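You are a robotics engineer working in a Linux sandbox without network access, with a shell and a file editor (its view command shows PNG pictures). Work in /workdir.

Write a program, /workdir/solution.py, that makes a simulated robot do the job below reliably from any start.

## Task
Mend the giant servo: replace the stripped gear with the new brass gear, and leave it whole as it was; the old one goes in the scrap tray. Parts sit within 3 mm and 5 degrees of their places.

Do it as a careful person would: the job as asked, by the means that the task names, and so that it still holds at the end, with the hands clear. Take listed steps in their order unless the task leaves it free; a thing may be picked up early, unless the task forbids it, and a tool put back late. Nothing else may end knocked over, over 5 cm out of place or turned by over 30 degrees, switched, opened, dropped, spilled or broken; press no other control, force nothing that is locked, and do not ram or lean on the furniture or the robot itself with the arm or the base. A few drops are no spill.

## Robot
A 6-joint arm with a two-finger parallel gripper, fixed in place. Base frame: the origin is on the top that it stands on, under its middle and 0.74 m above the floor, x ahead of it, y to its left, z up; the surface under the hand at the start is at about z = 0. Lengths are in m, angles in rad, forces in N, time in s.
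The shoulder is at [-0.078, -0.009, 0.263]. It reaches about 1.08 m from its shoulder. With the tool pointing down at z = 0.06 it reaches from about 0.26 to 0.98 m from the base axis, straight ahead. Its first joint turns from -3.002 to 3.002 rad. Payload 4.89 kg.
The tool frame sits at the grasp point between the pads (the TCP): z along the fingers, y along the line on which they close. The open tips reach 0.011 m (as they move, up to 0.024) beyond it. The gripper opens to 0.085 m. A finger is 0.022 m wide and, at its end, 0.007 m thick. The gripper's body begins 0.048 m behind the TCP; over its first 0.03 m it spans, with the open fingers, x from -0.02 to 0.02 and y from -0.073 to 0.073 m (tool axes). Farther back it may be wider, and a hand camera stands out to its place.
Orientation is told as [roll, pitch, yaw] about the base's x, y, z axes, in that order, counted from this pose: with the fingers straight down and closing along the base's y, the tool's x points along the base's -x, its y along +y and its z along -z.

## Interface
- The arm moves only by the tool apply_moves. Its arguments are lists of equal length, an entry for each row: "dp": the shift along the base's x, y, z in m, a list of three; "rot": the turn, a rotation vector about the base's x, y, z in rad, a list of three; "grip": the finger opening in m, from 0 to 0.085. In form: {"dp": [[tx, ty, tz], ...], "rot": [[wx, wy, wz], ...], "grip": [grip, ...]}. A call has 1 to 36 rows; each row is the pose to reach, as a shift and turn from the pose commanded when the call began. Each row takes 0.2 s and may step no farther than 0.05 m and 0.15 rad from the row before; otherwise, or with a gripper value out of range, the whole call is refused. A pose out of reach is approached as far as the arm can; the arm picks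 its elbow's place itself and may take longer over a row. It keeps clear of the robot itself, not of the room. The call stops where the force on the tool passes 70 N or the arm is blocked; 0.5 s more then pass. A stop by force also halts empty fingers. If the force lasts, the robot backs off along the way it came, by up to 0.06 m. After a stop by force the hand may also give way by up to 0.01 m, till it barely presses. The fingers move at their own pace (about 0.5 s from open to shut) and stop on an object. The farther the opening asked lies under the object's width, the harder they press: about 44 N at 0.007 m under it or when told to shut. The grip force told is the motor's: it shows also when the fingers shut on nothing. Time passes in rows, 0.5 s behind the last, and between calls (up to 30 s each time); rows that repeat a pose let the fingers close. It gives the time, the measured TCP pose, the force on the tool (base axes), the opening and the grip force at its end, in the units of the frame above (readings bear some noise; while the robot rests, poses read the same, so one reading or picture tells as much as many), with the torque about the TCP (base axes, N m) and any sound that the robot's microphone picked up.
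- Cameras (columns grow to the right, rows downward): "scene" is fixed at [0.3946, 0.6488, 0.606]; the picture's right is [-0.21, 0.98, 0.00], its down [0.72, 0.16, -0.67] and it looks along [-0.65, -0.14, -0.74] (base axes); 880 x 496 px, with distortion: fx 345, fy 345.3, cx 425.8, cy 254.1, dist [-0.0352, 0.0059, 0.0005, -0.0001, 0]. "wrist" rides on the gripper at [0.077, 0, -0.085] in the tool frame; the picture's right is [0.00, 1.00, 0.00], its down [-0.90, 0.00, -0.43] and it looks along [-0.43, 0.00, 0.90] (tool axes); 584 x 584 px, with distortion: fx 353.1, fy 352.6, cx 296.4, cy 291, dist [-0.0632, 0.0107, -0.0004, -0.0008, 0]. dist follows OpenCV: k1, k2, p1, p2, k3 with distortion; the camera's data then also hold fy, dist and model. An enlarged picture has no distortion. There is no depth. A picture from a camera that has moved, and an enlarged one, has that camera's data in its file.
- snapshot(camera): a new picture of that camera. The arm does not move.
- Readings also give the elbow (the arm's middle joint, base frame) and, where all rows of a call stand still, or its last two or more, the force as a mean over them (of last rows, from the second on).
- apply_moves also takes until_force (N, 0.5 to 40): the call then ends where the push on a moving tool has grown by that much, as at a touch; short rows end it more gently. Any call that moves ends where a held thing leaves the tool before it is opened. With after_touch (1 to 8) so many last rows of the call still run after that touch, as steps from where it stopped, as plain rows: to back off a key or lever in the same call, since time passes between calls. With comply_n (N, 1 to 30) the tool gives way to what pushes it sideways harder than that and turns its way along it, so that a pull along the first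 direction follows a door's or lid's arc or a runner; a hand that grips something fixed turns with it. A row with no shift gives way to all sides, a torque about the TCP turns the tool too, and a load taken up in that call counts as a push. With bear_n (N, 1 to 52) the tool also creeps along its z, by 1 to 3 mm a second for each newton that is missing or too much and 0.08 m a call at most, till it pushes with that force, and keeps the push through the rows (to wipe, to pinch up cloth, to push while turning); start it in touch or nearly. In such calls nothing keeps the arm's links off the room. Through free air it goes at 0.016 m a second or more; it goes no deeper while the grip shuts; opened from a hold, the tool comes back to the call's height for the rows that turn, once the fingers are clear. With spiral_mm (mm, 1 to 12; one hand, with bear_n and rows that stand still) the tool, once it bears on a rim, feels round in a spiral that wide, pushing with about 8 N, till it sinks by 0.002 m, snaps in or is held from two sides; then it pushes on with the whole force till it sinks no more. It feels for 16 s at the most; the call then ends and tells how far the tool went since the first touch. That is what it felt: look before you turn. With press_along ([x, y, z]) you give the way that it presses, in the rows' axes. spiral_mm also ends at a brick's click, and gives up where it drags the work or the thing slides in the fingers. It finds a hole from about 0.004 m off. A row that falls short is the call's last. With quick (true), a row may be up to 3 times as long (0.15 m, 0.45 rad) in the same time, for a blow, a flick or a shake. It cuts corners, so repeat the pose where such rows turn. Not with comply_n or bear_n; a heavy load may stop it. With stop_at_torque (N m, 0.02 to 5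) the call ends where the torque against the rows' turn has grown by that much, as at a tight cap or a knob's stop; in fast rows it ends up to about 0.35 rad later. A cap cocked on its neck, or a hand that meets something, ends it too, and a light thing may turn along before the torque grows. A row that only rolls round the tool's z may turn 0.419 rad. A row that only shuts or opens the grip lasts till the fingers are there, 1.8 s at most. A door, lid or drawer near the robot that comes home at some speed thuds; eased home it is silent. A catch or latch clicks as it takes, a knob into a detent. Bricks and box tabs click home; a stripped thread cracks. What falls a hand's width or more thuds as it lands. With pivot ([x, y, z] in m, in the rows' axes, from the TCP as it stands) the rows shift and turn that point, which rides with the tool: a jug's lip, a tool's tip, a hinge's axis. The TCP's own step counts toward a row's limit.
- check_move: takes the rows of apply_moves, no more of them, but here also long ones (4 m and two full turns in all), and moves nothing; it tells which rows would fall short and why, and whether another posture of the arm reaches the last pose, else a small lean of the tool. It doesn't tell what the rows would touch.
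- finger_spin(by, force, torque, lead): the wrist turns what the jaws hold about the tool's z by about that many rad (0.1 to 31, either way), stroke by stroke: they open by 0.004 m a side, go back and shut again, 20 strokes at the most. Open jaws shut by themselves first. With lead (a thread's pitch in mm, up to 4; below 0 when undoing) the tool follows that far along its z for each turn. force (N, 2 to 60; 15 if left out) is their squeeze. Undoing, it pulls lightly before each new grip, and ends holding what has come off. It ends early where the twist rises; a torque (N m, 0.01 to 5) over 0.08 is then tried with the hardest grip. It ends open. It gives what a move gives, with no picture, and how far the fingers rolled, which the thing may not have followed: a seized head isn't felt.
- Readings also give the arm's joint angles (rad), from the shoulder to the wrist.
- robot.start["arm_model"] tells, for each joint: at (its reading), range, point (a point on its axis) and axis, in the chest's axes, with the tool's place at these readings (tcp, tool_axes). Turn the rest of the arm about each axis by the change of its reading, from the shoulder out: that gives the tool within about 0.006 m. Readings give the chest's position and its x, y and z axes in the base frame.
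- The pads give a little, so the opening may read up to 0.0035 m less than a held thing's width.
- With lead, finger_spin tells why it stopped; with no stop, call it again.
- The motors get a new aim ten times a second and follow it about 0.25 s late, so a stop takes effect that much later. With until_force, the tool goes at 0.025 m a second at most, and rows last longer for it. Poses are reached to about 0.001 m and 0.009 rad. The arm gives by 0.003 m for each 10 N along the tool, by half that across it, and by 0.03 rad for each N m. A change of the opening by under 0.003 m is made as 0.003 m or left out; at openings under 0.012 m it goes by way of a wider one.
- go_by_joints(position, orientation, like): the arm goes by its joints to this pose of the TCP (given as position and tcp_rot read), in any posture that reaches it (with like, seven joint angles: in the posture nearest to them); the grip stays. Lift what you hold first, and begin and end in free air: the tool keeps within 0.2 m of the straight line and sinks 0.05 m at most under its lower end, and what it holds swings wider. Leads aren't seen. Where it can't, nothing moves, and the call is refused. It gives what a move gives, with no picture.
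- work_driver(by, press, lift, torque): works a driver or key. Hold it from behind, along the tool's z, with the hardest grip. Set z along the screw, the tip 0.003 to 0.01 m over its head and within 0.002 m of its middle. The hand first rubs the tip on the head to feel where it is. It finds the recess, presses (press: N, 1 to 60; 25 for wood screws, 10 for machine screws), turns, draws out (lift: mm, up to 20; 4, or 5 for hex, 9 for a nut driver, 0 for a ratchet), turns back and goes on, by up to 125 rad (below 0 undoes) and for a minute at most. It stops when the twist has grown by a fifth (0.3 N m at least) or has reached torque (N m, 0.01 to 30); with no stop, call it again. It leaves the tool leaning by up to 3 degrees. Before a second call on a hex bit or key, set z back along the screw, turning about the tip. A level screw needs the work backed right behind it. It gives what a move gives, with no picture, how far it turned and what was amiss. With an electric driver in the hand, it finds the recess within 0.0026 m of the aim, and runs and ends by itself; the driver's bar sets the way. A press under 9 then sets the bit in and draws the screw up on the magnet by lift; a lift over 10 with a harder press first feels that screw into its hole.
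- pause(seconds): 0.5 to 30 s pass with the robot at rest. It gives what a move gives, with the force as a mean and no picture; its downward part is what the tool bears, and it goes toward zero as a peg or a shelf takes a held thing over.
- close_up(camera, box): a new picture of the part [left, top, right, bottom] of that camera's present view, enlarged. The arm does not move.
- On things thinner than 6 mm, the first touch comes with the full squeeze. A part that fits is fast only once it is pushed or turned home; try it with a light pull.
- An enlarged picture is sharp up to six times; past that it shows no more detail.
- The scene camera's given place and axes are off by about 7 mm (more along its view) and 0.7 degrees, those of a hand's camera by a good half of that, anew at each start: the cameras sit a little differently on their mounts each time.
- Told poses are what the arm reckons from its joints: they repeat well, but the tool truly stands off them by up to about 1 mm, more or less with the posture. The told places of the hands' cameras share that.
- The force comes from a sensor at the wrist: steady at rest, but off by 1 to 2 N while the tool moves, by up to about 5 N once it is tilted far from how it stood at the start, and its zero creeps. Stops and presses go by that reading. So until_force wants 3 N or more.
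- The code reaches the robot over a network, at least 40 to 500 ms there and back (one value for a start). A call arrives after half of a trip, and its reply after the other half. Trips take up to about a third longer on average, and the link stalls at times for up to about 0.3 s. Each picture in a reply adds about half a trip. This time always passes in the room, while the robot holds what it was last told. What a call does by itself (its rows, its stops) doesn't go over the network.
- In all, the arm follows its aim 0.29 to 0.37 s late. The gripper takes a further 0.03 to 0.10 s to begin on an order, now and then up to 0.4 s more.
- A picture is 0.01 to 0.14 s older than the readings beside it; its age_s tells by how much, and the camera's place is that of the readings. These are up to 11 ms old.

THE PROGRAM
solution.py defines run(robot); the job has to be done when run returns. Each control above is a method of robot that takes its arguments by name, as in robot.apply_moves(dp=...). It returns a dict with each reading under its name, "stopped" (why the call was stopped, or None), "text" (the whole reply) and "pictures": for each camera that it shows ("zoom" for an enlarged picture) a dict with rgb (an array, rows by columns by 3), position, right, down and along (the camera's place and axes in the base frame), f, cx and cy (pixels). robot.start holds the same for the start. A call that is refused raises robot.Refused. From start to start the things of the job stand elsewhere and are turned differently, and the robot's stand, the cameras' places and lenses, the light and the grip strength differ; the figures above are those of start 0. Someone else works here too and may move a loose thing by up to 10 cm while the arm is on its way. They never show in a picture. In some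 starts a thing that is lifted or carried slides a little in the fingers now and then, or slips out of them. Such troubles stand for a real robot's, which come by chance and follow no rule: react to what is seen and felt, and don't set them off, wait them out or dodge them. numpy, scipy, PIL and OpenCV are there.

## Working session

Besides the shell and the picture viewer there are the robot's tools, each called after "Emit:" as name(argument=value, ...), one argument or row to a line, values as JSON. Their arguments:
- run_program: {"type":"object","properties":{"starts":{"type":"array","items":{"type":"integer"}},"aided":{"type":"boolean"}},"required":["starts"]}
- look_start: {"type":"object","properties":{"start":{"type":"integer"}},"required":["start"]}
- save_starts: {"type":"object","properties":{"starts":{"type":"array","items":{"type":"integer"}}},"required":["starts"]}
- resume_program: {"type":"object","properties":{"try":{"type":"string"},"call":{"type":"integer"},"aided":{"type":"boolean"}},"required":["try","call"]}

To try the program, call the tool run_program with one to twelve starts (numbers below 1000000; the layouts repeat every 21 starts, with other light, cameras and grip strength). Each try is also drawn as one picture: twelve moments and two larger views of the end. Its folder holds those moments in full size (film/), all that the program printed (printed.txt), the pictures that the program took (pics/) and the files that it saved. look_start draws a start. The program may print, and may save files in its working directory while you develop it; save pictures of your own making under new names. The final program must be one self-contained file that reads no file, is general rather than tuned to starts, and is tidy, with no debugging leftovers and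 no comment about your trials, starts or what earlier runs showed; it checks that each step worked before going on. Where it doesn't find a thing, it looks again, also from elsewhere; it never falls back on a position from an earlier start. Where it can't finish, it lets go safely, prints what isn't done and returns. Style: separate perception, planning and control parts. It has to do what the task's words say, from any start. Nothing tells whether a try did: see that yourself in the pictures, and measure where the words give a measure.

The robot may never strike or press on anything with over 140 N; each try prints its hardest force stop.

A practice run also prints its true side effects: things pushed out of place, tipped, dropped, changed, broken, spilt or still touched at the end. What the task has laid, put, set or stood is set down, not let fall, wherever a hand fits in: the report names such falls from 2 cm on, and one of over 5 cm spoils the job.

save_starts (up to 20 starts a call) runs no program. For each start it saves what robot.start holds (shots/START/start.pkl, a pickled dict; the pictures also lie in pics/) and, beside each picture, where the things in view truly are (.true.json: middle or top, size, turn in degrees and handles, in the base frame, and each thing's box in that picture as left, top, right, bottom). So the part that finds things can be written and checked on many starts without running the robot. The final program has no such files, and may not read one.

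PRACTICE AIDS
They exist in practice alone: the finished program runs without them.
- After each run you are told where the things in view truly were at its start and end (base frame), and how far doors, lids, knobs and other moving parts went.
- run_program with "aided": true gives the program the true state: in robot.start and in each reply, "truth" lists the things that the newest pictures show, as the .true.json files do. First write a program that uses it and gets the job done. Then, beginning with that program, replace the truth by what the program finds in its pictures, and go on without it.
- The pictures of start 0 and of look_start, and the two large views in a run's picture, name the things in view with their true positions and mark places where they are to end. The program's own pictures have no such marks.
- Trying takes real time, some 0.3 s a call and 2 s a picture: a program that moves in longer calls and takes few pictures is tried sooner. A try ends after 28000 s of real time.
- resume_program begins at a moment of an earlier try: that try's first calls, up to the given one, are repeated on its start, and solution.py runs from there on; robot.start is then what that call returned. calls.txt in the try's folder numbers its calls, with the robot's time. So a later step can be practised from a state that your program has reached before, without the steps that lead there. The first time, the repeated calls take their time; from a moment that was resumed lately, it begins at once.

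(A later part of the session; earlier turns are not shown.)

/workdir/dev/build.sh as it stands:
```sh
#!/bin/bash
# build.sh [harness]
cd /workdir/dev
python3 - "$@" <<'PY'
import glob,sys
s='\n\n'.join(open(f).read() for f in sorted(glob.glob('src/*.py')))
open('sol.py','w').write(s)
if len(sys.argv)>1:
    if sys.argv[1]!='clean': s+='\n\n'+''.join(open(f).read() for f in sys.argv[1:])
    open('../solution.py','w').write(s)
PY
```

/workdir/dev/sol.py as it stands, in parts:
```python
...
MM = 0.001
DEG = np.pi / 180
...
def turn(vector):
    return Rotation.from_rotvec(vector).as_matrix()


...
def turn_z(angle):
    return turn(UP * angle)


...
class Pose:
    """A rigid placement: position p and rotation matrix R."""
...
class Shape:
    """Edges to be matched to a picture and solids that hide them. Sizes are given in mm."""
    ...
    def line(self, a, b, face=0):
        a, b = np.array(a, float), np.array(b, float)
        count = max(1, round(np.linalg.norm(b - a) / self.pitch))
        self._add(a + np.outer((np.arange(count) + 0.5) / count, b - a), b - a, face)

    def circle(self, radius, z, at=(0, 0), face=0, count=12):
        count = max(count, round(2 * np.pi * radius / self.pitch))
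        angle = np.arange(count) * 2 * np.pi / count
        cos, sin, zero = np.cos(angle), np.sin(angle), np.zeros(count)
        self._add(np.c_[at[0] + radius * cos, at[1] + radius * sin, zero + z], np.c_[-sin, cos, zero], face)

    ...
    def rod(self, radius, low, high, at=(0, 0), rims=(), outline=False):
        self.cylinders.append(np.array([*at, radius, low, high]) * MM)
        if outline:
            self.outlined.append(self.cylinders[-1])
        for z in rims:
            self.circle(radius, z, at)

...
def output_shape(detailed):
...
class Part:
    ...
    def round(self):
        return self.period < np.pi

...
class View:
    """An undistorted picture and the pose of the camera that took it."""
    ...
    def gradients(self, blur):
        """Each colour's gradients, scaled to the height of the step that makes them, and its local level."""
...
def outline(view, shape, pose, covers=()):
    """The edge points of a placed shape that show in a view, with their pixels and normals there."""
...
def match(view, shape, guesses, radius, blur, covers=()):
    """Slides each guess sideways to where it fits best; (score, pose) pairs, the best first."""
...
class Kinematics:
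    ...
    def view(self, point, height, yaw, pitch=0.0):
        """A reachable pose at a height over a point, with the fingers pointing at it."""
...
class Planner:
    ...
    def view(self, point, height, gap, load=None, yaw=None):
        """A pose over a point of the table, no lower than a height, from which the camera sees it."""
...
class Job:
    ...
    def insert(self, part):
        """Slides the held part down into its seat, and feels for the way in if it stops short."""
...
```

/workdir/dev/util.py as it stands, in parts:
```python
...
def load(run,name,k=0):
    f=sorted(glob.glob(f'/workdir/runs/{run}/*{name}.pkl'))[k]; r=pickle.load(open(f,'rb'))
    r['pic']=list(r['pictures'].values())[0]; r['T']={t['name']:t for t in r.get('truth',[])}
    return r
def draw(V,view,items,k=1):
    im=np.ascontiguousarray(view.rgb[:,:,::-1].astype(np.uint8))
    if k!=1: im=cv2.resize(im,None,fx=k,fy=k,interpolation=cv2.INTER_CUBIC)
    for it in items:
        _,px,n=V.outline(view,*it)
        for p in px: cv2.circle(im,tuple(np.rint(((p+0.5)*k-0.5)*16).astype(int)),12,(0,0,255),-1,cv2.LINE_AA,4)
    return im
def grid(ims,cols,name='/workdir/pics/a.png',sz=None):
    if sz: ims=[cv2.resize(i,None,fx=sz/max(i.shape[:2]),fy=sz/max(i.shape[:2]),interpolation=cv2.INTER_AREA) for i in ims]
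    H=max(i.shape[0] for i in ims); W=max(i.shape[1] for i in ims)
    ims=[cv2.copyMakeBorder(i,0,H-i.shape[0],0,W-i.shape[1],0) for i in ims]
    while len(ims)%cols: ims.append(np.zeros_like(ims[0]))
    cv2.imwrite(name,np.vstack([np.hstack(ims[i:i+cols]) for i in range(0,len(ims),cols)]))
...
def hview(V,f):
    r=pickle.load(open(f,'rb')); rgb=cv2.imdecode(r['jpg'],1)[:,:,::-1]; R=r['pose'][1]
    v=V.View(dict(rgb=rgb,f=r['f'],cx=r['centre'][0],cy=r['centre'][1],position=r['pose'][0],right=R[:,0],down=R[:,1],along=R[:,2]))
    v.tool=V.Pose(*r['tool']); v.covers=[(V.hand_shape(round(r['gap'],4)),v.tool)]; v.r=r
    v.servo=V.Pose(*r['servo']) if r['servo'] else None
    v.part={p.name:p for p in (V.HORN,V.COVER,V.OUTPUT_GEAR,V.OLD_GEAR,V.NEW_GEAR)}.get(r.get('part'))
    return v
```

```bash
cd /workdir/dev; cat harness.py drops.py util.py lg.sh sm.sh sm2.sh mont.py; ls ../runs | tail -50
```

```text
import pickle as _pk, time as _time, traceback as _tb
np.set_printoptions(precision=2, suppress=True, linewidth=200)
_LOG=open('log.txt','w'); _T={}; _N=[0]; _S={}
_TN={'horn disc':'horn disc','gear cover':'gear cover','output gear':'output gear','stripped gear':'stripped gear','brass gear':'new brass gear'}
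def _log(*a):
    print('%6.1f'%_S.get('t',0),*a,file=_LOG); _LOG.flush()
class _Rob:
    def __init__(s,r): s._r=r; s.start=r.start; s.Refused=r.Refused; s._upd(r.start)
    def _upd(s,r):
        if 'time_s' in r: _S['t']=r['time_s']
        for t in r.get('truth',[]):
            if 'centre' not in t: continue
            o=_T.get(t['name']); job=_S.get('job'); held=job and job.arm.load and _TN[job.arm.load[0].name]
            if o and t['name'] not in (held,'rover wheel','rover motor') and np.linalg.norm(np.array(o['centre'])-t['centre'])>0.004: _log('TRUTHMOVED',t['name'],o['centre'],o['yaw'],'->',t['centre'],t['yaw'],t['tilt'])
            _T[t['name']]=t
    def __getattr__(s,n):
        f=getattr(s._r,n)
        def g(**k):
            r=f(**k); s._upd(r)
            if n=='apply_moves':
                extra=[l for l in r['text'].split('\n') if l.startswith(('heard','stopped')) or 'spiral_mm' in k and not ':' in l[:22]]
                _log('   mv',len(k['dp']),np.array(k['dp'][-1])*1e3,{a:b for a,b in k.items() if a not in('dp','rot','grip')},'p',r['position'],'F',r['force'],'gap',r['finger_gap'],[e[:70] for e in extra])
                if 'short' in r['text'] or np.linalg.norm(_S['job'].arm._aim.p+k['dp'][-1]-r['position'])>0.012 and not r['stopped']: _log('SHORT',r['text'].replace('\n',' ; ')[:900])
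            if n in('snapshot','close_up'):
                _N[0]+=1; _S['pic']=r
            return r
        return g
def _true(part):
    t=_T.get(_TN[part.name])
    if t: return np.array(t['centre']),t
    return None,None
def _err(part,pose):
    c,t=_true(part); job=_S['job']
    if c is None: return ''
    if 'off' not in _S: return ''
    e=job.bench.servo.R.T@(part.middle(pose)-c-_S['off'])*1e3
    return 'err %s yaw %.1f tilt %.1f/%s'%(e,wrap(pose.yaw/DEG-t['yaw'],part.period/DEG),pose.tilt/DEG,t['tilt'])
def _save(tag,view,items,**extra):
    im=np.ascontiguousarray(view.rgb[:,:,::-1].astype(np.uint8))
    job=_S['job']
    if _S.get('pkl'): _pk.dump(dict(jpg=cv2.imencode('.png',im)[1],f=view.f,centre=view.centre,pose=(view.pose.p,view.pose.R),tool=(view.tool.p,view.tool.R),gap=job.arm.gap,truth=dict(_T),servo=(job.bench.servo.p,job.bench.servo.R) if job.bench else None,**extra),open('%03d_%s.pkl'%(_N[0],tag),'wb'))
    for shape,pose in items:
        for p in outline(view,shape,pose)[1]: cv2.circle(im,tuple(np.rint(p*16).astype(int)),12,(255,0,255),-1,cv2.LINE_AA,4)
    cv2.imwrite('%03d_%s.jpg'%(_N[0],tag),im)
def _wrap(name,after):
    f=globals()[name]
    def g(*a,**k):
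        t0=_time.process_time(); r=f(*a,**k); after(r,_time.process_time()-t0,*a,**k); return r
    globals()[name]=g
def _a(r,dt,view,part,guess,radius,covers):
    _log('rest',_N[0],part.name,'met %.2f'%r[0],'r',radius,'shift',(r[1].p-guess.p)*1e3,_err(part,r[1]),'%.1fs'%dt); _save('rest',view,[(part.shape,r[1])],part=part.name,guess=(guess.p,guess.R),radius=radius)
_wrap('find_resting',_a)
def _a(r,dt,view,part,held):
    d=held.inverse()@r[1]
    _log('held',_N[0],part.name,'met %.2f'%r[0],'shift',(r[1].p-held.p)*1e3,'turn %.1f tilt %.1f'%(wrap(d.yaw,part.period)/DEG,d.tilt/DEG),_err(part,view.tool@r[1]),'%.1fs'%dt); _save('held',view,[(part.shape,view.tool@r[1])],part=part.name,held=(held.p,held.R))
_wrap('find_held',_a)
def _a(r,dt,views,servo,mount):
    for i,v in enumerate(views): _save('cal%d'%i,v,[(WHOLE_SERVO,r[2])],guess=(servo.p,servo.R),mount=(mount.p,mount.R))
    if 'gear cover' in _T: _S['off']=r[2]((0,0,0.063))-_T['gear cover']['centre']
    _log('cal',len(views),'met %.2f'%r[3],'mount',(mount.inverse()@r[0]).p*1e3,'lean',turn_vector(r[1])/DEG,'servo',r[2].p*1e3,'%.1f'%(r[2].yaw/DEG),'off',_S.get('off',np.zeros(3))*1e3)
_wrap('calibrate',_a)
_wrap('find_servo',lambda r,dt,view,spot:_log('servo met %.2f'%r[0],r[1].p*1e3,'%.0f'%(r[1].yaw/DEG)))
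_wrap('find_tray',lambda r,dt,*a:_log('tray fit %.2f'%r[0],r[1] and (r[1].p-_T.get('scrap tray',{}).get('centre',0))*1e3,'%.1fs'%dt))
_mu=TableMap.update
def _u(self,view,known):
    _mu(self,view,known)
    o=sample(view.rgb,view.project(self.points))[:,:,::-1].astype(np.uint8).copy()
    if self.depth is not None:
        o[self.depth>0]=o[self.depth>0]*0.6+(0,0,100); o[self.explained]=o[self.explained]*0.6+(100,0,0)
    cv2.imwrite('%03d_map.jpg'%_N[0],o); _save('wide',view,[])
TableMap.update=_u
def _trace(cls,name,show=None):
    f=getattr(cls,name)
    def g(self,*a,**k):
        t0=_time.process_time()
        if not show: _log('>',name,*[x.name for x in a if isinstance(x,Part)])
        r=f(self,*a,**k)
        if show: _log('=',name,show(self,r),'%.1fs'%(_time.process_time()-t0))
        return r
    setattr(cls,name,g)
for _n in ('pick','set_aside','scrap','insert','goes_home','confirm','check_tray'): _trace(Job,_n)
for _n in ('locate','search','locate_tray'): _trace(Lookout,_n)
_trace(Planner,'choose_grip',lambda s,r:(round(wrap(r[0]-s.heading)/DEG),round(r[1]/DEG)))
_trace(Planner,'choose_spot',lambda s,r:(s.bench.servo.inverse()(r[0])*1e3,round(wrap(tool_yaw(r[1])-s.heading)/DEG)))
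_trace(Planner,'into_tray',lambda s,r:(s.bench.tray.inverse()(r.p)*1e3,round(wrap(tool_yaw(r)-s.heading)/DEG),round(Pose(R=r.R@DOWN).tilt/DEG)))
_trace(Planner,'route',lambda s,r:'%.0f %.0f'%((r[0].p[2]-s.bench.table)*1e3,(r[1].p[2]-s.bench.table)*1e3))
_trace(Job,'height_over_seat',lambda s,r:'%.1f lat %s'%(r*1e3,s.bench.servo.R.T@((s.arm.pose@s.arm.load[1]).p-s.bench.seats[s.arm.load[0]].p)*1e3))
_bo=Job.back_off
def _b(self,t):
    _log('TROUBLE',t,[(_T[n]['centre'],_T[n]['tilt']) for p,n in _TN.items() if p in str(t) and n in _T],self.arm.told.p*1e3); _bo(self,t)
Job.back_off=_b
def run(robot):
    rob=_Rob(robot); job=Job(rob); _S['job']=job; _S['pkl']=True
    try: job.run()
    except Exception: _tb.print_exc(file=_LOG); _LOG.flush(); print(_tb.format_exc()[-900:])
    print('t',_S['t'],'pics',_N[0],'cpu %.0f'%_time.process_time())

# ---- injected drops (practice only)
_RNG=np.random.default_rng(); _HAZ=float(1/45); _MAXDROPS=6; _DATASET=True
_S['drops']=0
_ga=_Rob.__getattr__
def _ga2(s,n):
    g=_ga(s,n)
    if n!='apply_moves': return g
    def h(**k):
        job=_S['job']; arm=job.arm
        if arm.load and _S['drops']<_MAXDROPS and k.get('until_force',8) in (8,) and len(k['dp'])>1 and not _S.get('safe'):
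            part=arm.load[0]; fast='until_force' not in k
            for i in range(len(k['dp'])):
                if _RNG.random()<_HAZ*(3 if fast else 1):
                    _S['drops']+=1
                    m=min(len(k['dp']),i+3); k2=dict(k)
                    k2['dp']=k['dp'][:m]; k2['rot']=k['rot'][:m]; k2['grip']=k['grip'][:i]+[part.width+0.012]*(m-i)
                    r=g(**k2)
                    r=g(dp=[[0,0,0]],rot=[[0,0,0]],grip=[k['grip'][0]])
                    r=dict(r); r['stopped']='the held thing left the tool'
                    _log('INJECT',part.name,'row',i,'of',len(k['dp']),'fast' if fast else 'slow',job.bench.servo.inverse()(r['position'])*1e3)
                    return r
        return g(**k)
    return h
_Rob.__getattr__=_ga2
class _Done(BaseException): pass
_bo2=Job.back_off
def _b2(self,t):
    _bo2(self,t)
    if isinstance(t,Dropped):
        look=self.look; part=t.part
        look.survey(t.pose.p,SURVEY_HEIGHT)
        c,tr=_true(part); loc=self.bench.servo.inverse()(c)*1e3
        _log('LANDED',part.name,loc,'tilt',tr['tilt'])
        fine=tr['tilt']<3 and (abs(loc[2]-part.height/2*1e3)<2.5 or np.linalg.norm(loc-part.middle(part.seat)*1e3)<3)
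        if not fine and _DATASET:
            for h,o in ((0.33,0),(0.33,1.3),(0.16,1.3),(0.16,-1.3),(0.135,0)):
                try: look.travel(self.planner.view(c,h,self.arm.gap,None,self.planner.heading+o))
                except Trouble: continue
                v=look.eye.close(c,1.3*part.radius+(0.045 if h>0.3 else 0.02))
                _save('data',v,[],part=part.name,bodies=[(p.name,q.p,q.R) for p,q in self.bench.places.items()],tray=(self.bench.tray.p,self.bench.tray.R) if self.bench.tray else None)
            raise _Done()
Job.back_off=_b2
_run=run
def run(robot):
    try: _run(robot)
    except _Done: print('dataset taken')
import pickle,glob,sys,os
sys.path.insert(0,'/workdir/dev')
import numpy as np, cv2
np.set_printoptions(precision=3,suppress=True,linewidth=170)
def load(run,name,k=0):
    f=sorted(glob.glob(f'/workdir/runs/{run}/*{name}.pkl'))[k]; r=pickle.load(open(f,'rb'))
    r['pic']=list(r['pictures'].values())[0]; r['T']={t['name']:t for t in r.get('truth',[])}
    return r
def draw(V,view,items,k=1):
    im=np.ascontiguousarray(view.rgb[:,:,::-1].astype(np.uint8))
    if k!=1: im=cv2.resize(im,None,fx=k,fy=k,interpolation=cv2.INTER_CUBIC)
    for it in items:
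        _,px,n=V.outline(view,*it)
        for p in px: cv2.circle(im,tuple(np.rint(((p+0.5)*k-0.5)*16).astype(int)),12,(0,0,255),-1,cv2.LINE_AA,4)
    return im
def grid(ims,cols,name='/workdir/pics/a.png',sz=None):
    if sz: ims=[cv2.resize(i,None,fx=sz/max(i.shape[:2]),fy=sz/max(i.shape[:2]),interpolation=cv2.INTER_AREA) for i in ims]
    H=max(i.shape[0] for i in ims); W=max(i.shape[1] for i in ims)
    ims=[cv2.copyMakeBorder(i,0,H-i.shape[0],0,W-i.shape[1],0) for i in ims]
    while len(ims)%cols: ims.append(np.zeros_like(ims[0]))
    cv2.imwrite(name,np.vstack([np.hstack(ims[i:i+cols]) for i in range(0,len(ims),cols)]))
def gadjust(V,scene,spread,reaches,blur=1.2):
    from scipy.spatial import cKDTree
    spread=np.asarray(spread,float); x=np.zeros(len(spread))
    for reach in reaches:
        found=[]
        for view,cam,shape,pose,covers in scene(x*spread):
            view.pose=cam
            pts,px,n=V.outline(view,shape,pose,covers)
            d,i=cKDTree(shape.points).query(pts); k=d<1e-9; px,n,i=px[k],n[k],i[k]
            off,cl=V.find_edges(view,px,n,reach,blur)
            found.append((i,px+off[:,None]*n,n,cl,len(shape.points)))
        def misses(x):
            out=[]
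            for (view,cam,shape,pose,_),(i,g,n,_,N) in zip(scene(x*spread),found):
                assert N==len(shape.points)
                out.append(((view.project(pose(shape.points[i]),cam)-g)*n).sum(1))
            return out
        cl=np.concatenate([f[3] for f in found]); r0=np.concatenate(misses(x))
        J=np.array([np.concatenate(misses(x+1e-6*e))-r0 for e in np.eye(len(x))]).T*1e6
        st=np.zeros(len(x))
        for _ in range(8):
            w=0.25*cl/(1+((r0+J@st)/max(0.4*reach,1.0))**2)**2
            H=J.T*w@J+np.eye(len(x)); st=-np.linalg.solve(H,J.T@(w*r0)+x)
        x=x+st
    r=r0+J@st
    return x*spread,np.sqrt(np.diag(np.linalg.inv(H)))*spread,float(np.mean(cl*np.exp(-(r/1.6)**4))),float(np.sqrt(np.sum(w*r*r)/np.sum(w)))
def cview(V,run,name,k=0):
    C,d,P=pickle.load(open('/workdir/dev/cal.pkl','rb'))[run]
    r=load(run,name,k); v=V.View(r['pic']); tcp=np.array(r['arm']['position']); D=V.turn([d[0],d[1],0]); t=v.told@C
    v.pose=V.Pose(tcp+D@(t.p-tcp),D@t.R); v.r=r
    v.tool=V.Pose(tcp,D@V.Rotation.from_euler('xyz',r['arm']['tcp_rot']).as_matrix()@np.diag([-1.,1,-1]))
    return v,P
def hview(V,f):
    r=pickle.load(open(f,'rb')); rgb=cv2.imdecode(r['jpg'],1)[:,:,::-1]; R=r['pose'][1]
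    v=V.View(dict(rgb=rgb,f=r['f'],cx=r['centre'][0],cy=r['centre'][1],position=r['pose'][0],right=R[:,0],down=R[:,1],along=R[:,2]))
    v.tool=V.Pose(*r['tool']); v.covers=[(V.hand_shape(round(r['gap'],4)),v.tool)]; v.r=r
    v.servo=V.Pose(*r['servo']) if r['servo'] else None
    v.part={p.name:p for p in (V.HORN,V.COVER,V.OUTPUT_GEAR,V.OLD_GEAR,V.NEW_GEAR)}.get(r.get('part'))
    return v
#!/bin/bash
grep -v -e '   mv' -e route -e 'servo met' -e 'tray fit' -e '> ' "$1/log.txt" | sed 's/  */ /g' | cut -c1-170
#!/bin/bash
for d in /workdir/runs/$1_start*; do echo == $(basename $d) $(tail -1 $d/printed.txt); /workdir/dev/lg.sh $d | grep -e TROUBLE -e TRUTHMOVED -e Error | grep -v 'gear motor'; /workdir/dev/lg.sh $d | grep height_over | uniq -f1 | awk '{printf "%s | ", substr($0,index($0,"seat")+5)}' | sed 's/0.0s//g'; echo; done
#!/bin/bash
for d in /workdir/runs/$1_start*; do echo == $(basename $d) $(tail -2 $d/printed.txt | cut -c1-60); /workdir/dev/lg.sh $d | grep -e INJECT -e LANDED -e TROUBLE -e Error | grep -v 'slipped out'; done
import sys,cv2,numpy as np
out=sys.argv[1]; cols=int(sys.argv[2]); sz=int(sys.argv[3]); fs=sys.argv[4:]
ims=[]
for f in fs:
    im=cv2.imread(f); k=sz/max(im.shape[:2]); im=cv2.resize(im,None,fx=k,fy=k,interpolation=cv2.INTER_AREA if k<1 else cv2.INTER_CUBIC)
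    cv2.putText(im,'/'.join(f.split('/')[-3:])[-34:],(4,14),0,0.45,(0,255,255),1)
    ims.append(im)
H=max(i.shape[0] for i in ims); W=max(i.shape[1] for i in ims)
ims=[cv2.copyMakeBorder(i,0,H-i.shape[0],0,W-i.shape[1],0) for i in ims]
while len(ims)%cols: ims.append(np.zeros_like(ims[0]))
cv2.imwrite(out,np.vstack([np.hstack(ims[i:i+cols]) for i in range(0,len(ims),cols)]))
002_start0
003_start0
004_start0
005_start0
006_start0
007_start1
007_start2
007_start5
008_start1
008_start13
008_start2
008_start5
008_start6
008_start9
009_start0
010_start0
010_start2
011_start22
011_start26
011_start27
011_start34
011_start42
011_start9
012_start10
012_start11
012_start12
012_start14
012_start15
012_start16
012_start17
012_start18
012_start3
012_start4
012_start7
012_start8
013_start100
013_start101
013_start102
013_start103
013_start105
013_start106
013_start107
013_start108
013_start109
013_start110
013_start111
013_start112
015_start107
015_start111
016_start111
```

```bash
cd /workdir; ls runs/013_start1{00,03,05,06,10}/*data.jpg | wc -l; python3 dev/mont.py pics/a.png 5 320 runs/013_start1{00,03,05,06,10}/*data.jpg; for s in 100 103 105 106 110; do grep LANDED runs/013_start$s/log.txt | tail -1; done; cat runs/016_start111/log.txt | cut -c1-400 | head -20
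```

```text
25
 111.2 LANDED output gear [27.58  9.32 66.66] tilt 48
  96.2 LANDED gear cover [-38.34  96.84  16.4 ] tilt 11
 291.9 LANDED output gear [-117.41   15.17   12.92] tilt 50
 156.4 LANDED output gear [-173.48 -129.41   10.43] tilt 126
 130.5 LANDED output gear [-138.14   25.9    10.54] tilt 126cat: runs/016_start111/log.txt: No such file or directory
```

View /workdir/pics/a.png

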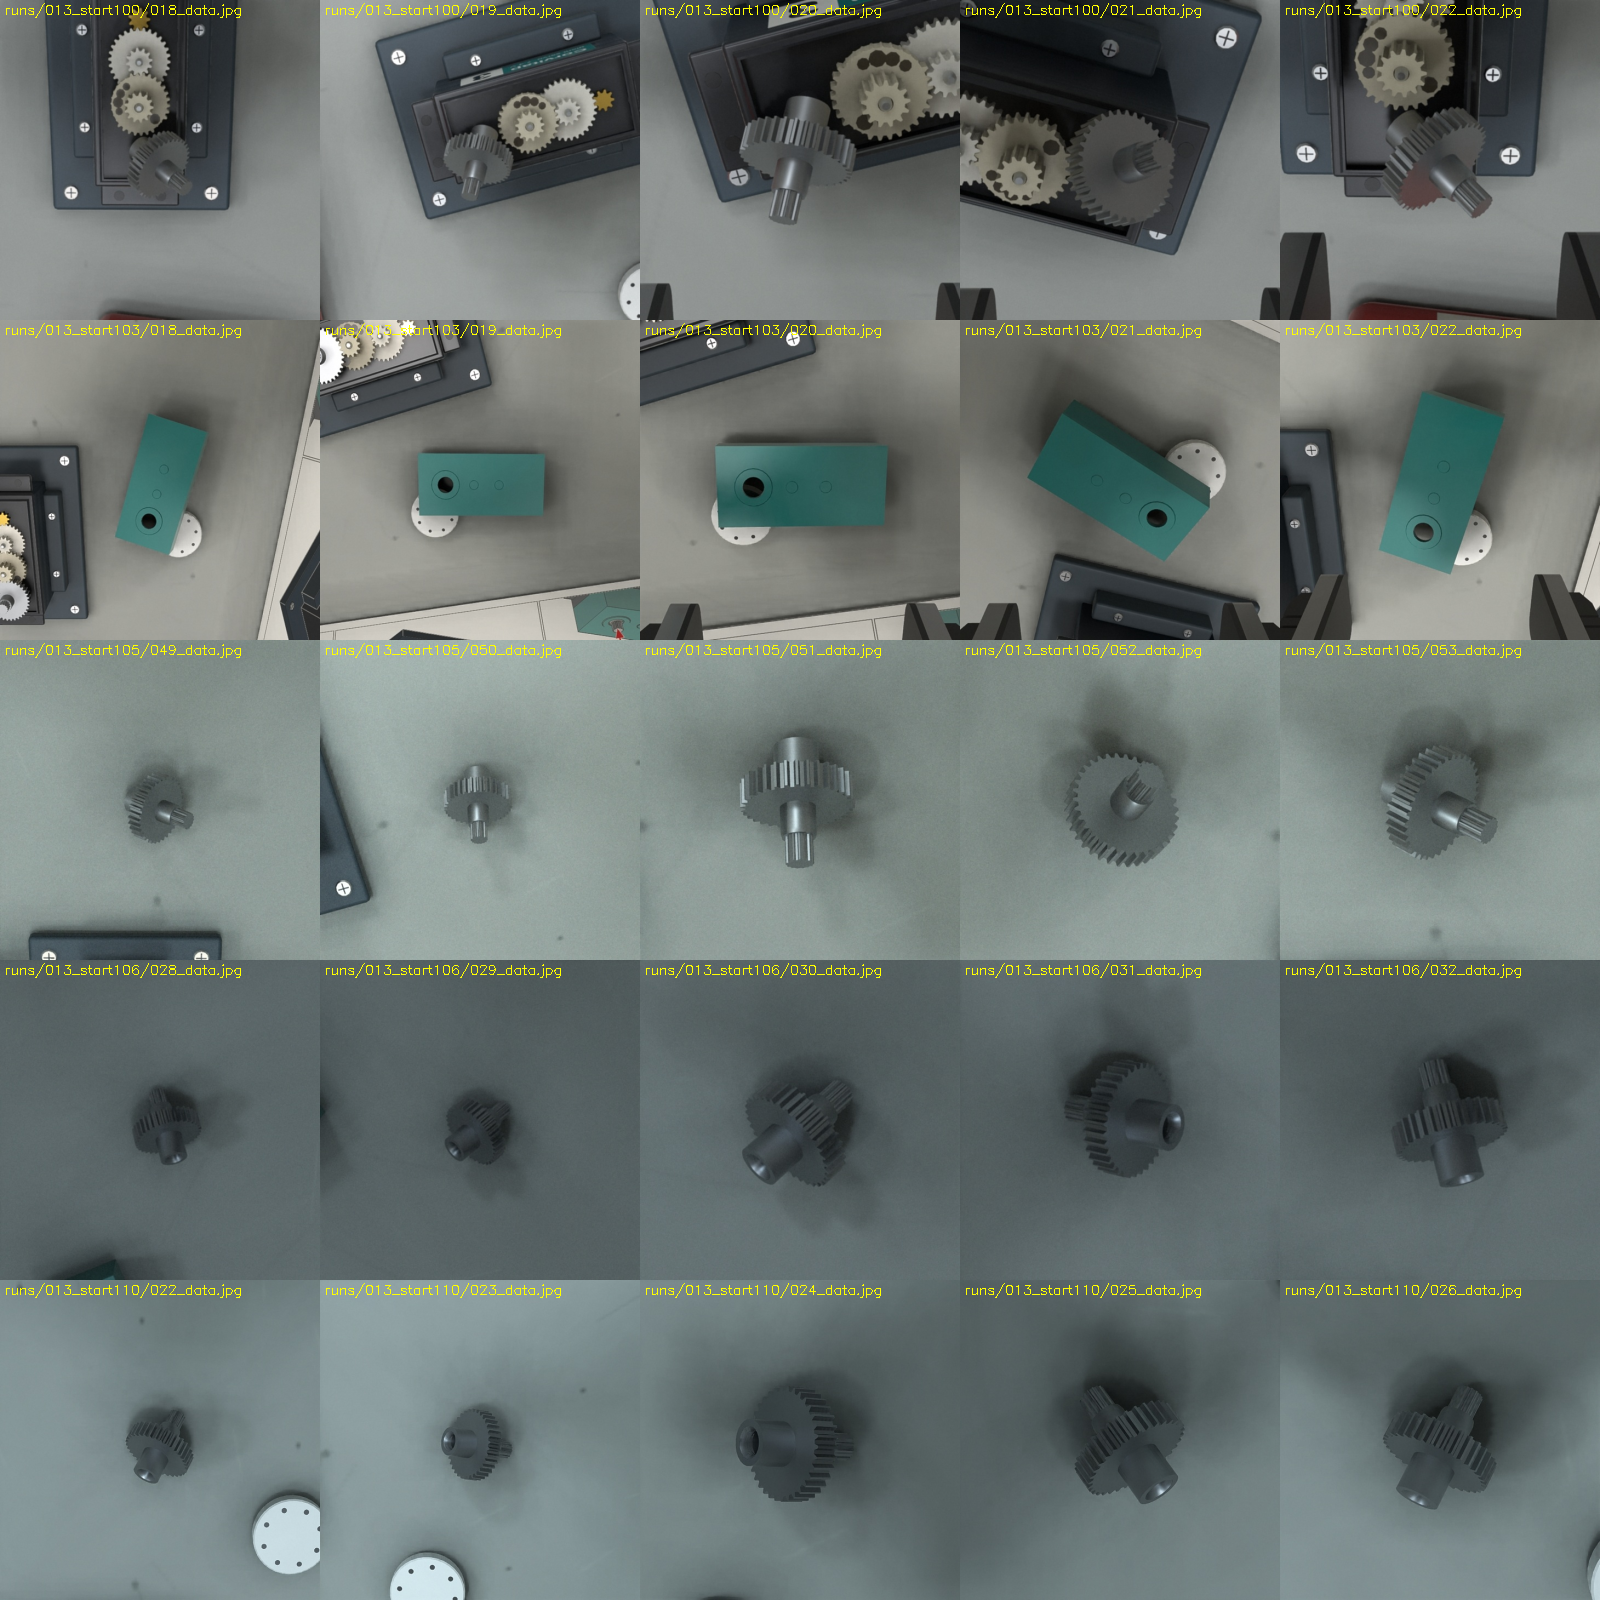

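```bash
cd /workdir; cat dev/probe.py; cut -c1-330 runs/016_start111/printed.txt | head -40; grep -h -m1 '   mv' runs/01[1-3]_start*/log.txt | cut -c1-130 | sort -u | head -40
```

```text
import pickle
def run(robot):
    arm=Arm(robot); k=arm.kinematics; k.low=k.low-0.15; k.high=k.high+0.15
    rng=np.random.default_rng(0); out=[]
    a=k.outward(arm.told.p); ang=np.arctan2(a[1],a[0])
    for i in range(900):
        r=rng.uniform(0.3,0.95); b=ang+rng.uniform(-0.5,0.5)
        lean=rng.uniform(0,2*np.pi); tilt=rng.choice([0,rng.uniform(0,0.95)],p=[0.3,0.7])
        g=Pose((r*np.cos(b),r*np.sin(b),rng.uniform(-0.05,0.42)),turn(np.array([np.cos(lean),np.sin(lean),0])*tilt)@tool_axes(rng.uniform(-np.pi,np.pi)))
        q=k.solve(g)
        if q is None: continue
        s=arm.told; way=k.way(s,g,0.1,0.5)
        try: rep=robot.check_move(dp=[(p.p-s.p).tolist() for p in way],rot=[turn_vector(p.R@s.R.T).tolist() for p in way],grip=[0.085]*len(way))
        except robot.Refused as e: print('refused',e); continue
        if len(out)<3: print({a:b for a,b in rep.items() if a!='truth'})
        out.append(([k.solve(p) for p in way],[(p.p,p.R) for p in way],rep['text']))
    pickle.dump(out,open('probe.pkl','wb'))
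{'stopped': None, 'text': "would fall short: row 2, 3, 4 (row 2: the arm would meet the robot's body; short by 0.004 m and 0.0 rad; no clear posture reaches the last pose from here; it does with the tool turned by [0.209, 0.157, 0.0] rad about the base axes)", 'would fall short': "row 2, 3, 4 (row 2: the arm would meet the robot
{'stopped': None, 'text': 'every row is in reach', 'every row is in reach': '', 'pictures': {}}
{'stopped': None, 'text': "would fall short: row 2, 3, 4, 5, 6 (row 2: the arm would meet the robot's body; short by 0.017 m and 0.122 rad; another posture of the arm reaches the last pose)", 'would fall short': "row 2, 3, 4, 5, 6 (row 2: the arm would meet the robot's body; short by 0.017 m and 0.122 rad; another posture of the
   1.0    mv 1 [ 0.   0.  34.2] {} p [0.4763, 0.0496, 0.38] F [-0.1, 0.2, -0.8] gap 0.0852 []
   1.0    mv 1 [ 0.   0.  38.9] {} p [0.2859, 0.46, 0.3804] F [-0.3, 0.0, -0.1] gap 0.0851 []
   1.0    mv 1 [ 0.  0. 12.] {} p [0.5198, -0.146, 0.3794] F [-0.3, 0.2, -0.3] gap 0.0851 []
   1.1    mv 2 [ 0.   0.  60.3] {} p [0.4767, -0.1504, 0.38] F [0.3, 0.0, -0.7] gap 0.0853 []
   1.1    mv 2 [ 0.   0.  65.6] {} p [0.3197, -0.4391, 0.3801] F [-0.4, 0.0, -0.4] gap 0.0852 []
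   1.1    mv 2 [ 0.   0.  73.6] {} p [0.5005, -0.2533, 0.38] F [0.1, 0.3, 0.1] gap 0.085 []
   1.2    mv 2 [ 0.   0.  49.7] {} p [0.3623, 0.4738, 0.3799] F [1.0, -0.3, -0.4] gap 0.0851 []
   1.2    mv 2 [ 0.   0.  68.2] {} p [0.5087, 0.0069, 0.3797] F [-0.4, 0.0, 0.1] gap 0.0851 []
   1.2    mv 2 [ 0.   0.  71.1] {} p [-0.1381, 0.3619, 0.3801] F [0.2, 0.1, -0.5] gap 0.0851 []
   1.2    mv 2 [ 0.   0.  71.7] {} p [0.3034, -0.3668, 0.3798] F [0.1, 0.5, 0.3] gap 0.0851 []
   1.2    mv 2 [ 0.   0.  73.6] {} p [-0.0961, 0.5235, 0.3798] F [0.5, 0.1, -0.2] gap 0.0853 []
   1.2    mv 2 [ 0.   0.  74.4] {} p [0.3142, -0.5348, 0.3801] F [0.0, 0.3, 0.0] gap 0.0853 []
   1.3    mv 3 [  0.    0.  111.3] {} p [0.3176, 0.4699, 0.3806] F [0.1, -0.4, 0.1] gap 0.0852 []
   1.3    mv 3 [  0.    0.  111.4] {} p [-0.0374, -0.5588, 0.3801] F [0.0, -0.1, -0.4] gap 0.0852 []
   1.3    mv 3 [ 0.   0.  83.2] {} p [0.0601, -0.5919, 0.3801] F [0.3, -0.3, -0.5] gap 0.0853 []
   1.4    mv 3 [  0.    0.  117.5] {} p [0.4414, -0.3542, 0.3807] F [-0.8, -0.1, -0.9] gap 0.0851 []
   1.4    mv 3 [  0.   0. 111.] {} p [0.415, -0.2938, 0.38] F [-0.6, -0.7, -0.4] gap 0.0851 []
   1.4    mv 3 [ 0.   0.  94.3] {} p [0.5743, 0.0374, 0.3801] F [0.2, 0.8, -0.2] gap 0.0852 []
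   1.4    mv 3 [ 0.   0.  97.6] {} p [0.2814, -0.567, 0.3804] F [-0.2, 0.2, 0.0] gap 0.0853 []
   1.5    mv 3 [  0.    0.  101.6] {} p [0.1226, -0.4912, 0.38] F [0.0, 0.1, 0.2] gap 0.0852 []
   1.5    mv 3 [  0.    0.  114.1] {} p [0.4546, -0.3315, 0.3799] F [0.3, 0.0, -0.6] gap 0.0853 []
   1.5    mv 3 [ 0.   0.  92.8] {} p [0.0371, -0.478, 0.3807] F [0.1, 0.2, -0.6] gap 0.0851 []
   1.5    mv 4 [  0.    0.  124.1] {} p [0.3242, -0.376, 0.3803] F [0.3, 0.1, 0.0] gap 0.0851 []
   1.5    mv 4 [  0.    0.  140.7] {} p [0.0617, -0.4266, 0.364] F [0.2, 0.2, -0.1] gap 0.0851 []
   1.5    mv 4 [  0.    0.  141.4] {} p [0.2888, -0.3712, 0.3809] F [0.1, 0.0, -0.1] gap 0.0851 []
   1.6    mv 4 [  0.    0.  120.7] {} p [0.5868, -0.1736, 0.3796] F [-0.3, -0.6, -0.2] gap 0.0853 []
   1.7    mv 4 [  0.    0.  134.5] {} p [0.1265, 0.4367, 0.3801] F [0.2, 0.1, -0.4] gap 0.0851 []
   1.7    mv 4 [  0.    0.  151.4] {} p [0.2225, 0.474, 0.3796] F [-0.3, 0.2, 0.3] gap 0.0853 []
   1.7    mv 5 [  0.   0. 160.] {} p [0.4072, -0.371, 0.38] F [-0.4, 0.3, -0.3] gap 0.0852 []
   1.8    mv 5 [  0.    0.  160.3] {} p [0.2122, -0.393, 0.3807] F [-0.1, 0.8, -0.7] gap 0.0851 []
```

```bash
cd /workdir; grep -h choose_grip runs/01[1-5]_start*/log.txt | sed 's/.*choose_grip//; s/ [0-9.]*s$//' | sort | uniq -c | sort -rn | head -20; python3 - <<'E'
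import pickle
r=pickle.load(open('/workdir/runs/013_start106/030_data.pkl','rb'))
print(r.keys()); print(r['truth']['output gear']); print(r['f'], r['bodies'][0][:2])
E
nproc; free -g | head -2
```

```text
    167  (0, 0)
     11  (1, 0)
      3  (-40, 0)
      3  (-1, 0)
      2  (-90, 0)
      2  (-80, 0)
      1  (8, 0)
      1  (46, 0)
      1  (40, 0)
      1  (30, -14)
      1  (3, 0)
      1  (2, 0)
      1  (-60, 0)
      1  (-4, 0)
      1  (-27, 0)
dict_keys(['jpg', 'f', 'centre', 'pose', 'tool', 'gap', 'truth', 'servo', 'part', 'bodies', 'tray'])
{'name': 'output gear', 'centre': [0.346, -0.185, 0.011], 'size': [0.025, 0.025, 0.03], 'yaw': -15.0, 'tilt': 126, 'foot_top_z': [-0.011, 0.033]}
1878.7 ('stripped gear', array([ 0.52467378, -0.05585938,  0.05697278]))
2
               total        used        free      shared  buff/cache   available
Mem:               3           0           3           0           0           3
```

```bash
cd /workdir/dev; ./build.sh; cat > f1.py <<'E'
import sys,time; sys.path.insert(0,'/workdir/dev')
from util import *
import sol as V
from sol import *
def ribbed(shape,radius,low,high,count):
    shape.rod(radius-0.3,low,high)
    for z in (low,high): shape.circle(radius,z)
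    for a in np.arange(count)*2*np.pi/count:
        x,y=radius*np.cos(a),radius*np.sin(a); shape.line((x,y,low),(x,y,high))
def sk_out():
    s=Shape(1.2); ribbed(s,13.2,10.4,15.4,24); ribbed(s,3.2,23.2,29.45,8)
    s.rod(4.08,15.4,23.2,rims=(23.2,),outline=True); s.rod(5.5,0,10.4,rims=(0,),outline=True); s.circle(2.8,0,face=-1)
    return s
def field(view,blur):
    key=('t',blur)
    if key not in view._fields:
        T=0
        for b,w in ((1,1.0),(blur,1.0)):
            gx,gy,l=view.gradients(b); gx,gy=gx/l,gy/l
            T=T+w*np.dstack([(gx*gx-gy*gy).mean(2),2*(gx*gy).mean(2),(gx*gx+gy*gy).mean(2)])
        T=cv2.GaussianBlur(T,(0,0),blur*SM)
        view._fields[key]=T[...,:2]/(T[...,2:]+EPS**2+0.15*cv2.GaussianBlur(T[...,2],(0,0),3*blur)[...,None])
    return view._fields[key]
SM=float(sys.argv[1]) if len(sys.argv)>1 else 1.0; EPS=float(sys.argv[2]) if len(sys.argv)>2 else 0.03
V.View.directions=field
def attitudes(step):
    out=[]
    for t in np.arange(0,181,step)*DEG:
        n=max(1,round(360*np.sin(t)/step))
        out+=[turn_z(a)@turn((0,t,0)) for a in np.arange(n)*2*np.pi/n]
    return out
if __name__=='__main__':
  SK=sk_out(); ims=[]
  for s in (100,105,106,110):
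    for f in sorted(glob.glob(f'/workdir/runs/013_start{s}/*data.pkl')):
        v=hview(V,f); t=v.r['truth'][v.part.name]; c=np.array(t['centre'])+(0.004,-0.003,0.003)
        t0=time.time()
        G=[Pose(c-R[:,2]*0.0147,R) for R in attitudes(15)]
        m=match(v,SK,G,0.04,0.6*MM)
        print(s,f[-12:-9],t['tilt'],len(G),[(round(a,2),round(p.tilt/DEG),round(np.arctan2(p.R[1,2],p.R[0,2])/DEG)) for a,p in m[:4]],'%.1fs'%(time.time()-t0))
        ims.append(draw(V,v,[(SK,m[0][1])]))
  grid(ims,5,sz=320)
E
python3 f1.py
```

```text
100 018 48 184 [(0.32, 15, 180), (0.32, 165, -60), (0.31, 150, 150), (0.3, 165, 0)] 0.9s
100 019 48 184 [(0.42, 15, 180), (0.42, 165, 0), (0.39, 15, -120), (0.35, 180, 0)] 0.8s
100 020 48 184 [(0.36, 165, 0), (0.35, 150, 30), (0.34, 150, 0), (0.32, 30, -150)] 1.0s
100 021 48 184 [(0.4, 150, -150), (0.38, 150, -90), (0.38, 150, -120), (0.37, 30, 60)] 0.9s
100 022 48 184 [(0.32, 45, 21), (0.31, 165, 0), (0.31, 150, -30), (0.3, 135, -42)] 0.9s
105 049 50 184 [(0.39, 165, 60), (0.38, 180, 0), (0.37, 15, -120), (0.35, 15, 180)] 0.8s
105 050 50 184 [(0.38, 0, 0), (0.37, 180, 0), (0.36, 30, 150), (0.35, 15, 180)] 0.8s
105 051 50 184 [(0.36, 180, 0), (0.32, 165, 180), (0.32, 15, 0), (0.31, 165, 120)] 0.8s
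105 052 50 184 [(0.4, 165, 0), (0.4, 150, 0), (0.37, 30, 180), (0.36, 15, 180)] 0.9s
105 053 50 184 [(0.33, 165, 60), (0.32, 165, 120), (0.3, 15, -120), (0.3, 30, 180)] 0.8s
106 028 126 184 [(0.49, 165, 0), (0.44, 15, 180), (0.43, 165, -60), (0.41, 180, 0)] 0.9s
106 029 126 184 [(0.46, 165, 60), (0.45, 15, -120), (0.42, 15, -60), (0.42, 180, 0)] 1.0s
106 030 126 184 [(0.39, 165, 60), (0.37, 15, -60), (0.36, 15, -120), (0.34, 165, 180)] 1.1s
106 031 126 184 [(0.39, 165, -120), (0.36, 30, 30), (0.35, 165, -60), (0.34, 150, -120)] 1.0s
106 032 126 184 [(0.38, 165, 0), (0.37, 15, 180), (0.3, 0, 0), (0.3, 150, 0)] 0.9s
110 022 126 184 [(0.45, 165, 0), (0.44, 15, 180), (0.43, 165, -60), (0.4, 180, 0)] 0.9s
110 023 126 184 [(0.52, 165, 120), (0.46, 15, -60), (0.44, 165, 60), (0.44, 180, 0)] 0.8s
110 024 126 184 [(0.43, 165, 60), (0.39, 165, 120), (0.38, 150, 120), (0.37, 15, -120)] 0.9s
110 025 126 184 [(0.41, 15, 60), (0.38, 165, -60), (0.35, 165, -120), (0.35, 15, 120)] 0.9s
110 026 126 184 [(0.45, 165, 0), (0.43, 15, 180), (0.4, 150, 0), (0.38, 0, 0)] 0.9s
```

View /workdir/pics/a.png

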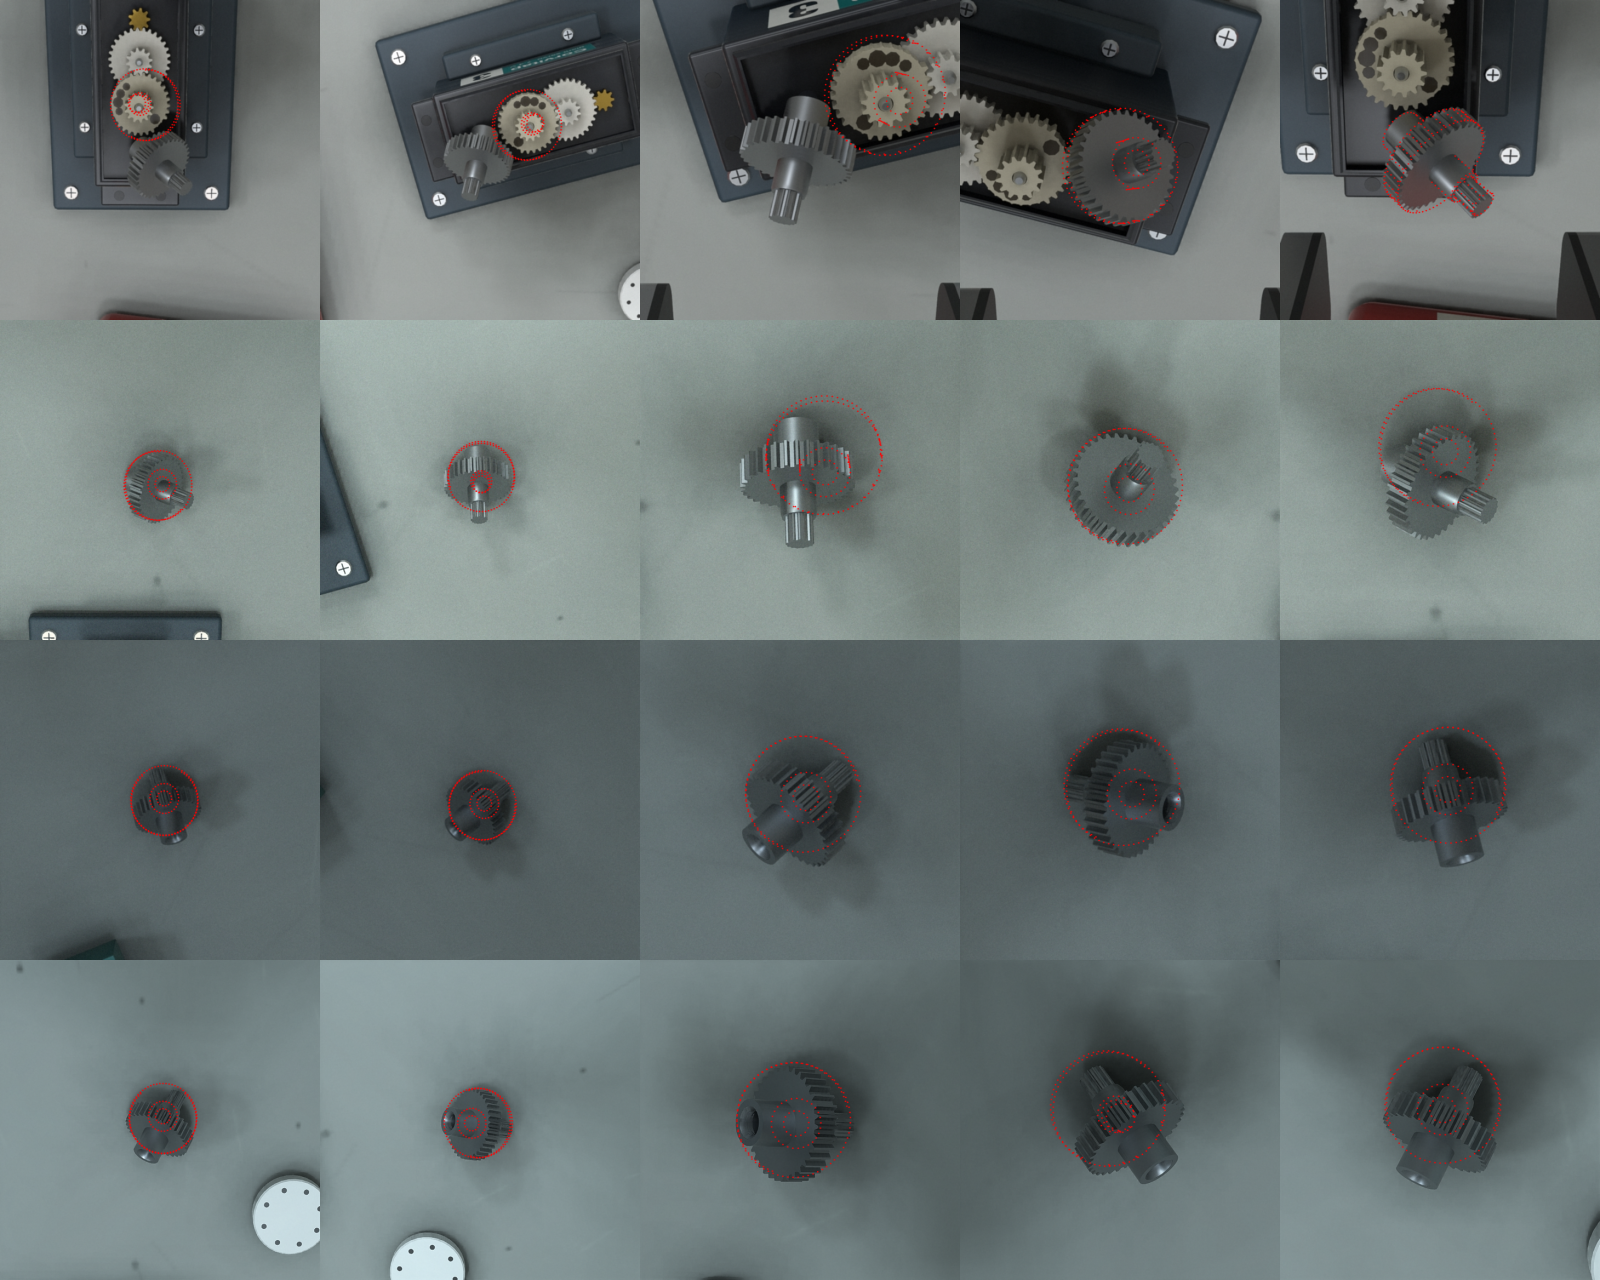

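```bash
cd /workdir/dev; cat > f1.py <<'E'
import sys,time; sys.path.insert(0,'/workdir/dev')
from util import *
import sol as V
from sol import *
def flutes(shape,count,tip,low,high):
    for t in range(count):
        for a in (0.16,0.44):
            an=(t+a)*2*np.pi/count; x,y=tip*np.cos(an),tip*np.sin(an); shape.line((x,y,low),(x,y,high))
def sk_out():
    s=output_shape(False); flutes(s,34,13.66,10.4,15.4); flutes(s,8,3.33,23.2,29.45); s.circle(2.8,0,face=-1)
    return s
def field(view,blur):
    key=('t',blur)
    if key not in view._fields:
        gx,gy,l=view.gradients(FINE); gx,gy=gx/l,gy/l
        T=np.dstack([(gx*gx-gy*gy).mean(2),2*(gx*gy).mean(2),(gx*gx+gy*gy).mean(2)])
        T=cv2.GaussianBlur(T,(0,0),blur*SM)
        F=T[...,:2]/(T[...,2:]+EPS**2+0.15*cv2.GaussianBlur(T[...,2],(0,0),3*blur)[...,None])
        view._fields[key]=F
    return view._fields[key]
A=sys.argv+[None]*9
SM=float(A[1] or 1.0); EPS=float(A[2] or 0.02); FINE=float(A[3] or 1); PW=float(A[4] or 0.5)
V.View.directions=field
def attitudes(step):
    out=[]
    for t in np.arange(0,181,step)*DEG:
        n=max(1,round(360*np.sin(t)/step))
        out+=[turn_z(a)@turn((0,t,0)) for a in np.arange(n)*2*np.pi/n]
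    return out
if __name__=='__main__':
  SK=sk_out(); ims=[]
  for s in (100,105,106,110):
    for f in sorted(glob.glob(f'/workdir/runs/013_start{s}/*data.pkl')):
        v=hview(V,f); t=v.r['truth'][v.part.name]; c=np.array(t['centre'])+(0.004,-0.003,0.003)
        t0=time.time()
        G=[Pose(c-R[:,2]*0.0147,R) for R in attitudes(15)]
        m=match(v,SK,G,0.04,0.6*MM)
        m=sorted([(a*(len(outline(v,SK,p)[0])/400)**PW,p) for a,p in m],key=lambda i:-i[0])
        print(s,f[-12:-9],t['tilt'],len(G),[(round(a,2),round(p.tilt/DEG),round(np.arctan2(p.R[1,2],p.R[0,2])/DEG)) for a,p in m[:4]],'%.1fs'%(time.time()-t0))
        ims.append(draw(V,v,[(SK,m[0][1])]))
  grid(ims,5,sz=320)
E
python3 f1.py
```

```text
100 018 48 184 [(0.42, 105, 141), (0.41, 105, 125), (0.41, 30, -30), (0.4, 45, 127)] 1.2s
100 019 48 184 [(0.47, 90, -45), (0.47, 30, -60), (0.46, 60, 17), (0.45, 45, 21)] 1.1s
100 020 48 184 [(0.55, 60, 17), (0.5, 120, -137), (0.48, 45, 21), (0.45, 120, -154)] 1.2s
100 021 48 184 [(0.38, 75, -47), (0.36, 105, 125), (0.36, 105, 141), (0.35, 45, 21)] 1.2s
100 022 48 184 [(0.45, 60, 0), (0.43, 60, -51), (0.41, 45, 21), (0.41, 120, 120)] 1.2s
105 049 50 184 [(0.4, 45, 169), (0.39, 60, 154), (0.37, 60, 171), (0.34, 75, 157)] 1.3s
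105 050 50 184 [(0.47, 60, 171), (0.47, 45, 169), (0.45, 75, 157), (0.45, 75, 172)] 1.4s
105 051 50 184 [(0.48, 75, 172), (0.47, 60, 171), (0.46, 45, 169), (0.4, 75, 157)] 1.4s
105 052 50 184 [(0.32, 60, 171), (0.32, 45, 169), (0.27, 75, 157), (0.27, 75, 172)] 1.2s
105 053 50 184 [(0.44, 75, 157), (0.4, 45, 169), (0.39, 60, 154), (0.36, 60, 171)] 1.3s
106 028 126 184 [(0.44, 135, -169), (0.43, 75, 16), (0.4, 120, -171), (0.39, 120, -154)] 1.1s
106 029 126 184 [(0.44, 135, -169), (0.43, 120, -154), (0.4, 75, 16), (0.4, 90, 30)] 1.2s
106 030 126 184 [(0.43, 120, -154), (0.4, 135, -169), (0.39, 105, -157), (0.38, 75, 31)] 1.2s
106 031 126 184 [(0.38, 120, -154), (0.36, 120, -171), (0.33, 135, -148), (0.33, 135, -169)] 1.2s
106 032 126 184 [(0.52, 120, -171), (0.4, 120, -154), (0.4, 75, 16), (0.38, 75, 0)] 1.2s
110 022 126 184 [(0.48, 135, 148), (0.47, 75, -31), (0.45, 120, 154), (0.41, 75, -16)] 1.1s
110 023 126 184 [(0.42, 135, 148), (0.41, 120, 154), (0.36, 120, 137), (0.32, 150, 150)] 1.1s
110 024 126 184 [(0.44, 120, 154), (0.42, 135, 148), (0.4, 120, 137), (0.32, 105, 141)] 1.2s
110 025 126 184 [(0.45, 120, 154), (0.44, 135, 148), (0.4, 120, 137), (0.4, 75, -31)] 1.4s
110 026 126 184 [(0.53, 120, 154), (0.47, 135, 148), (0.45, 75, -31), (0.4, 120, 137)] 1.4s
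```

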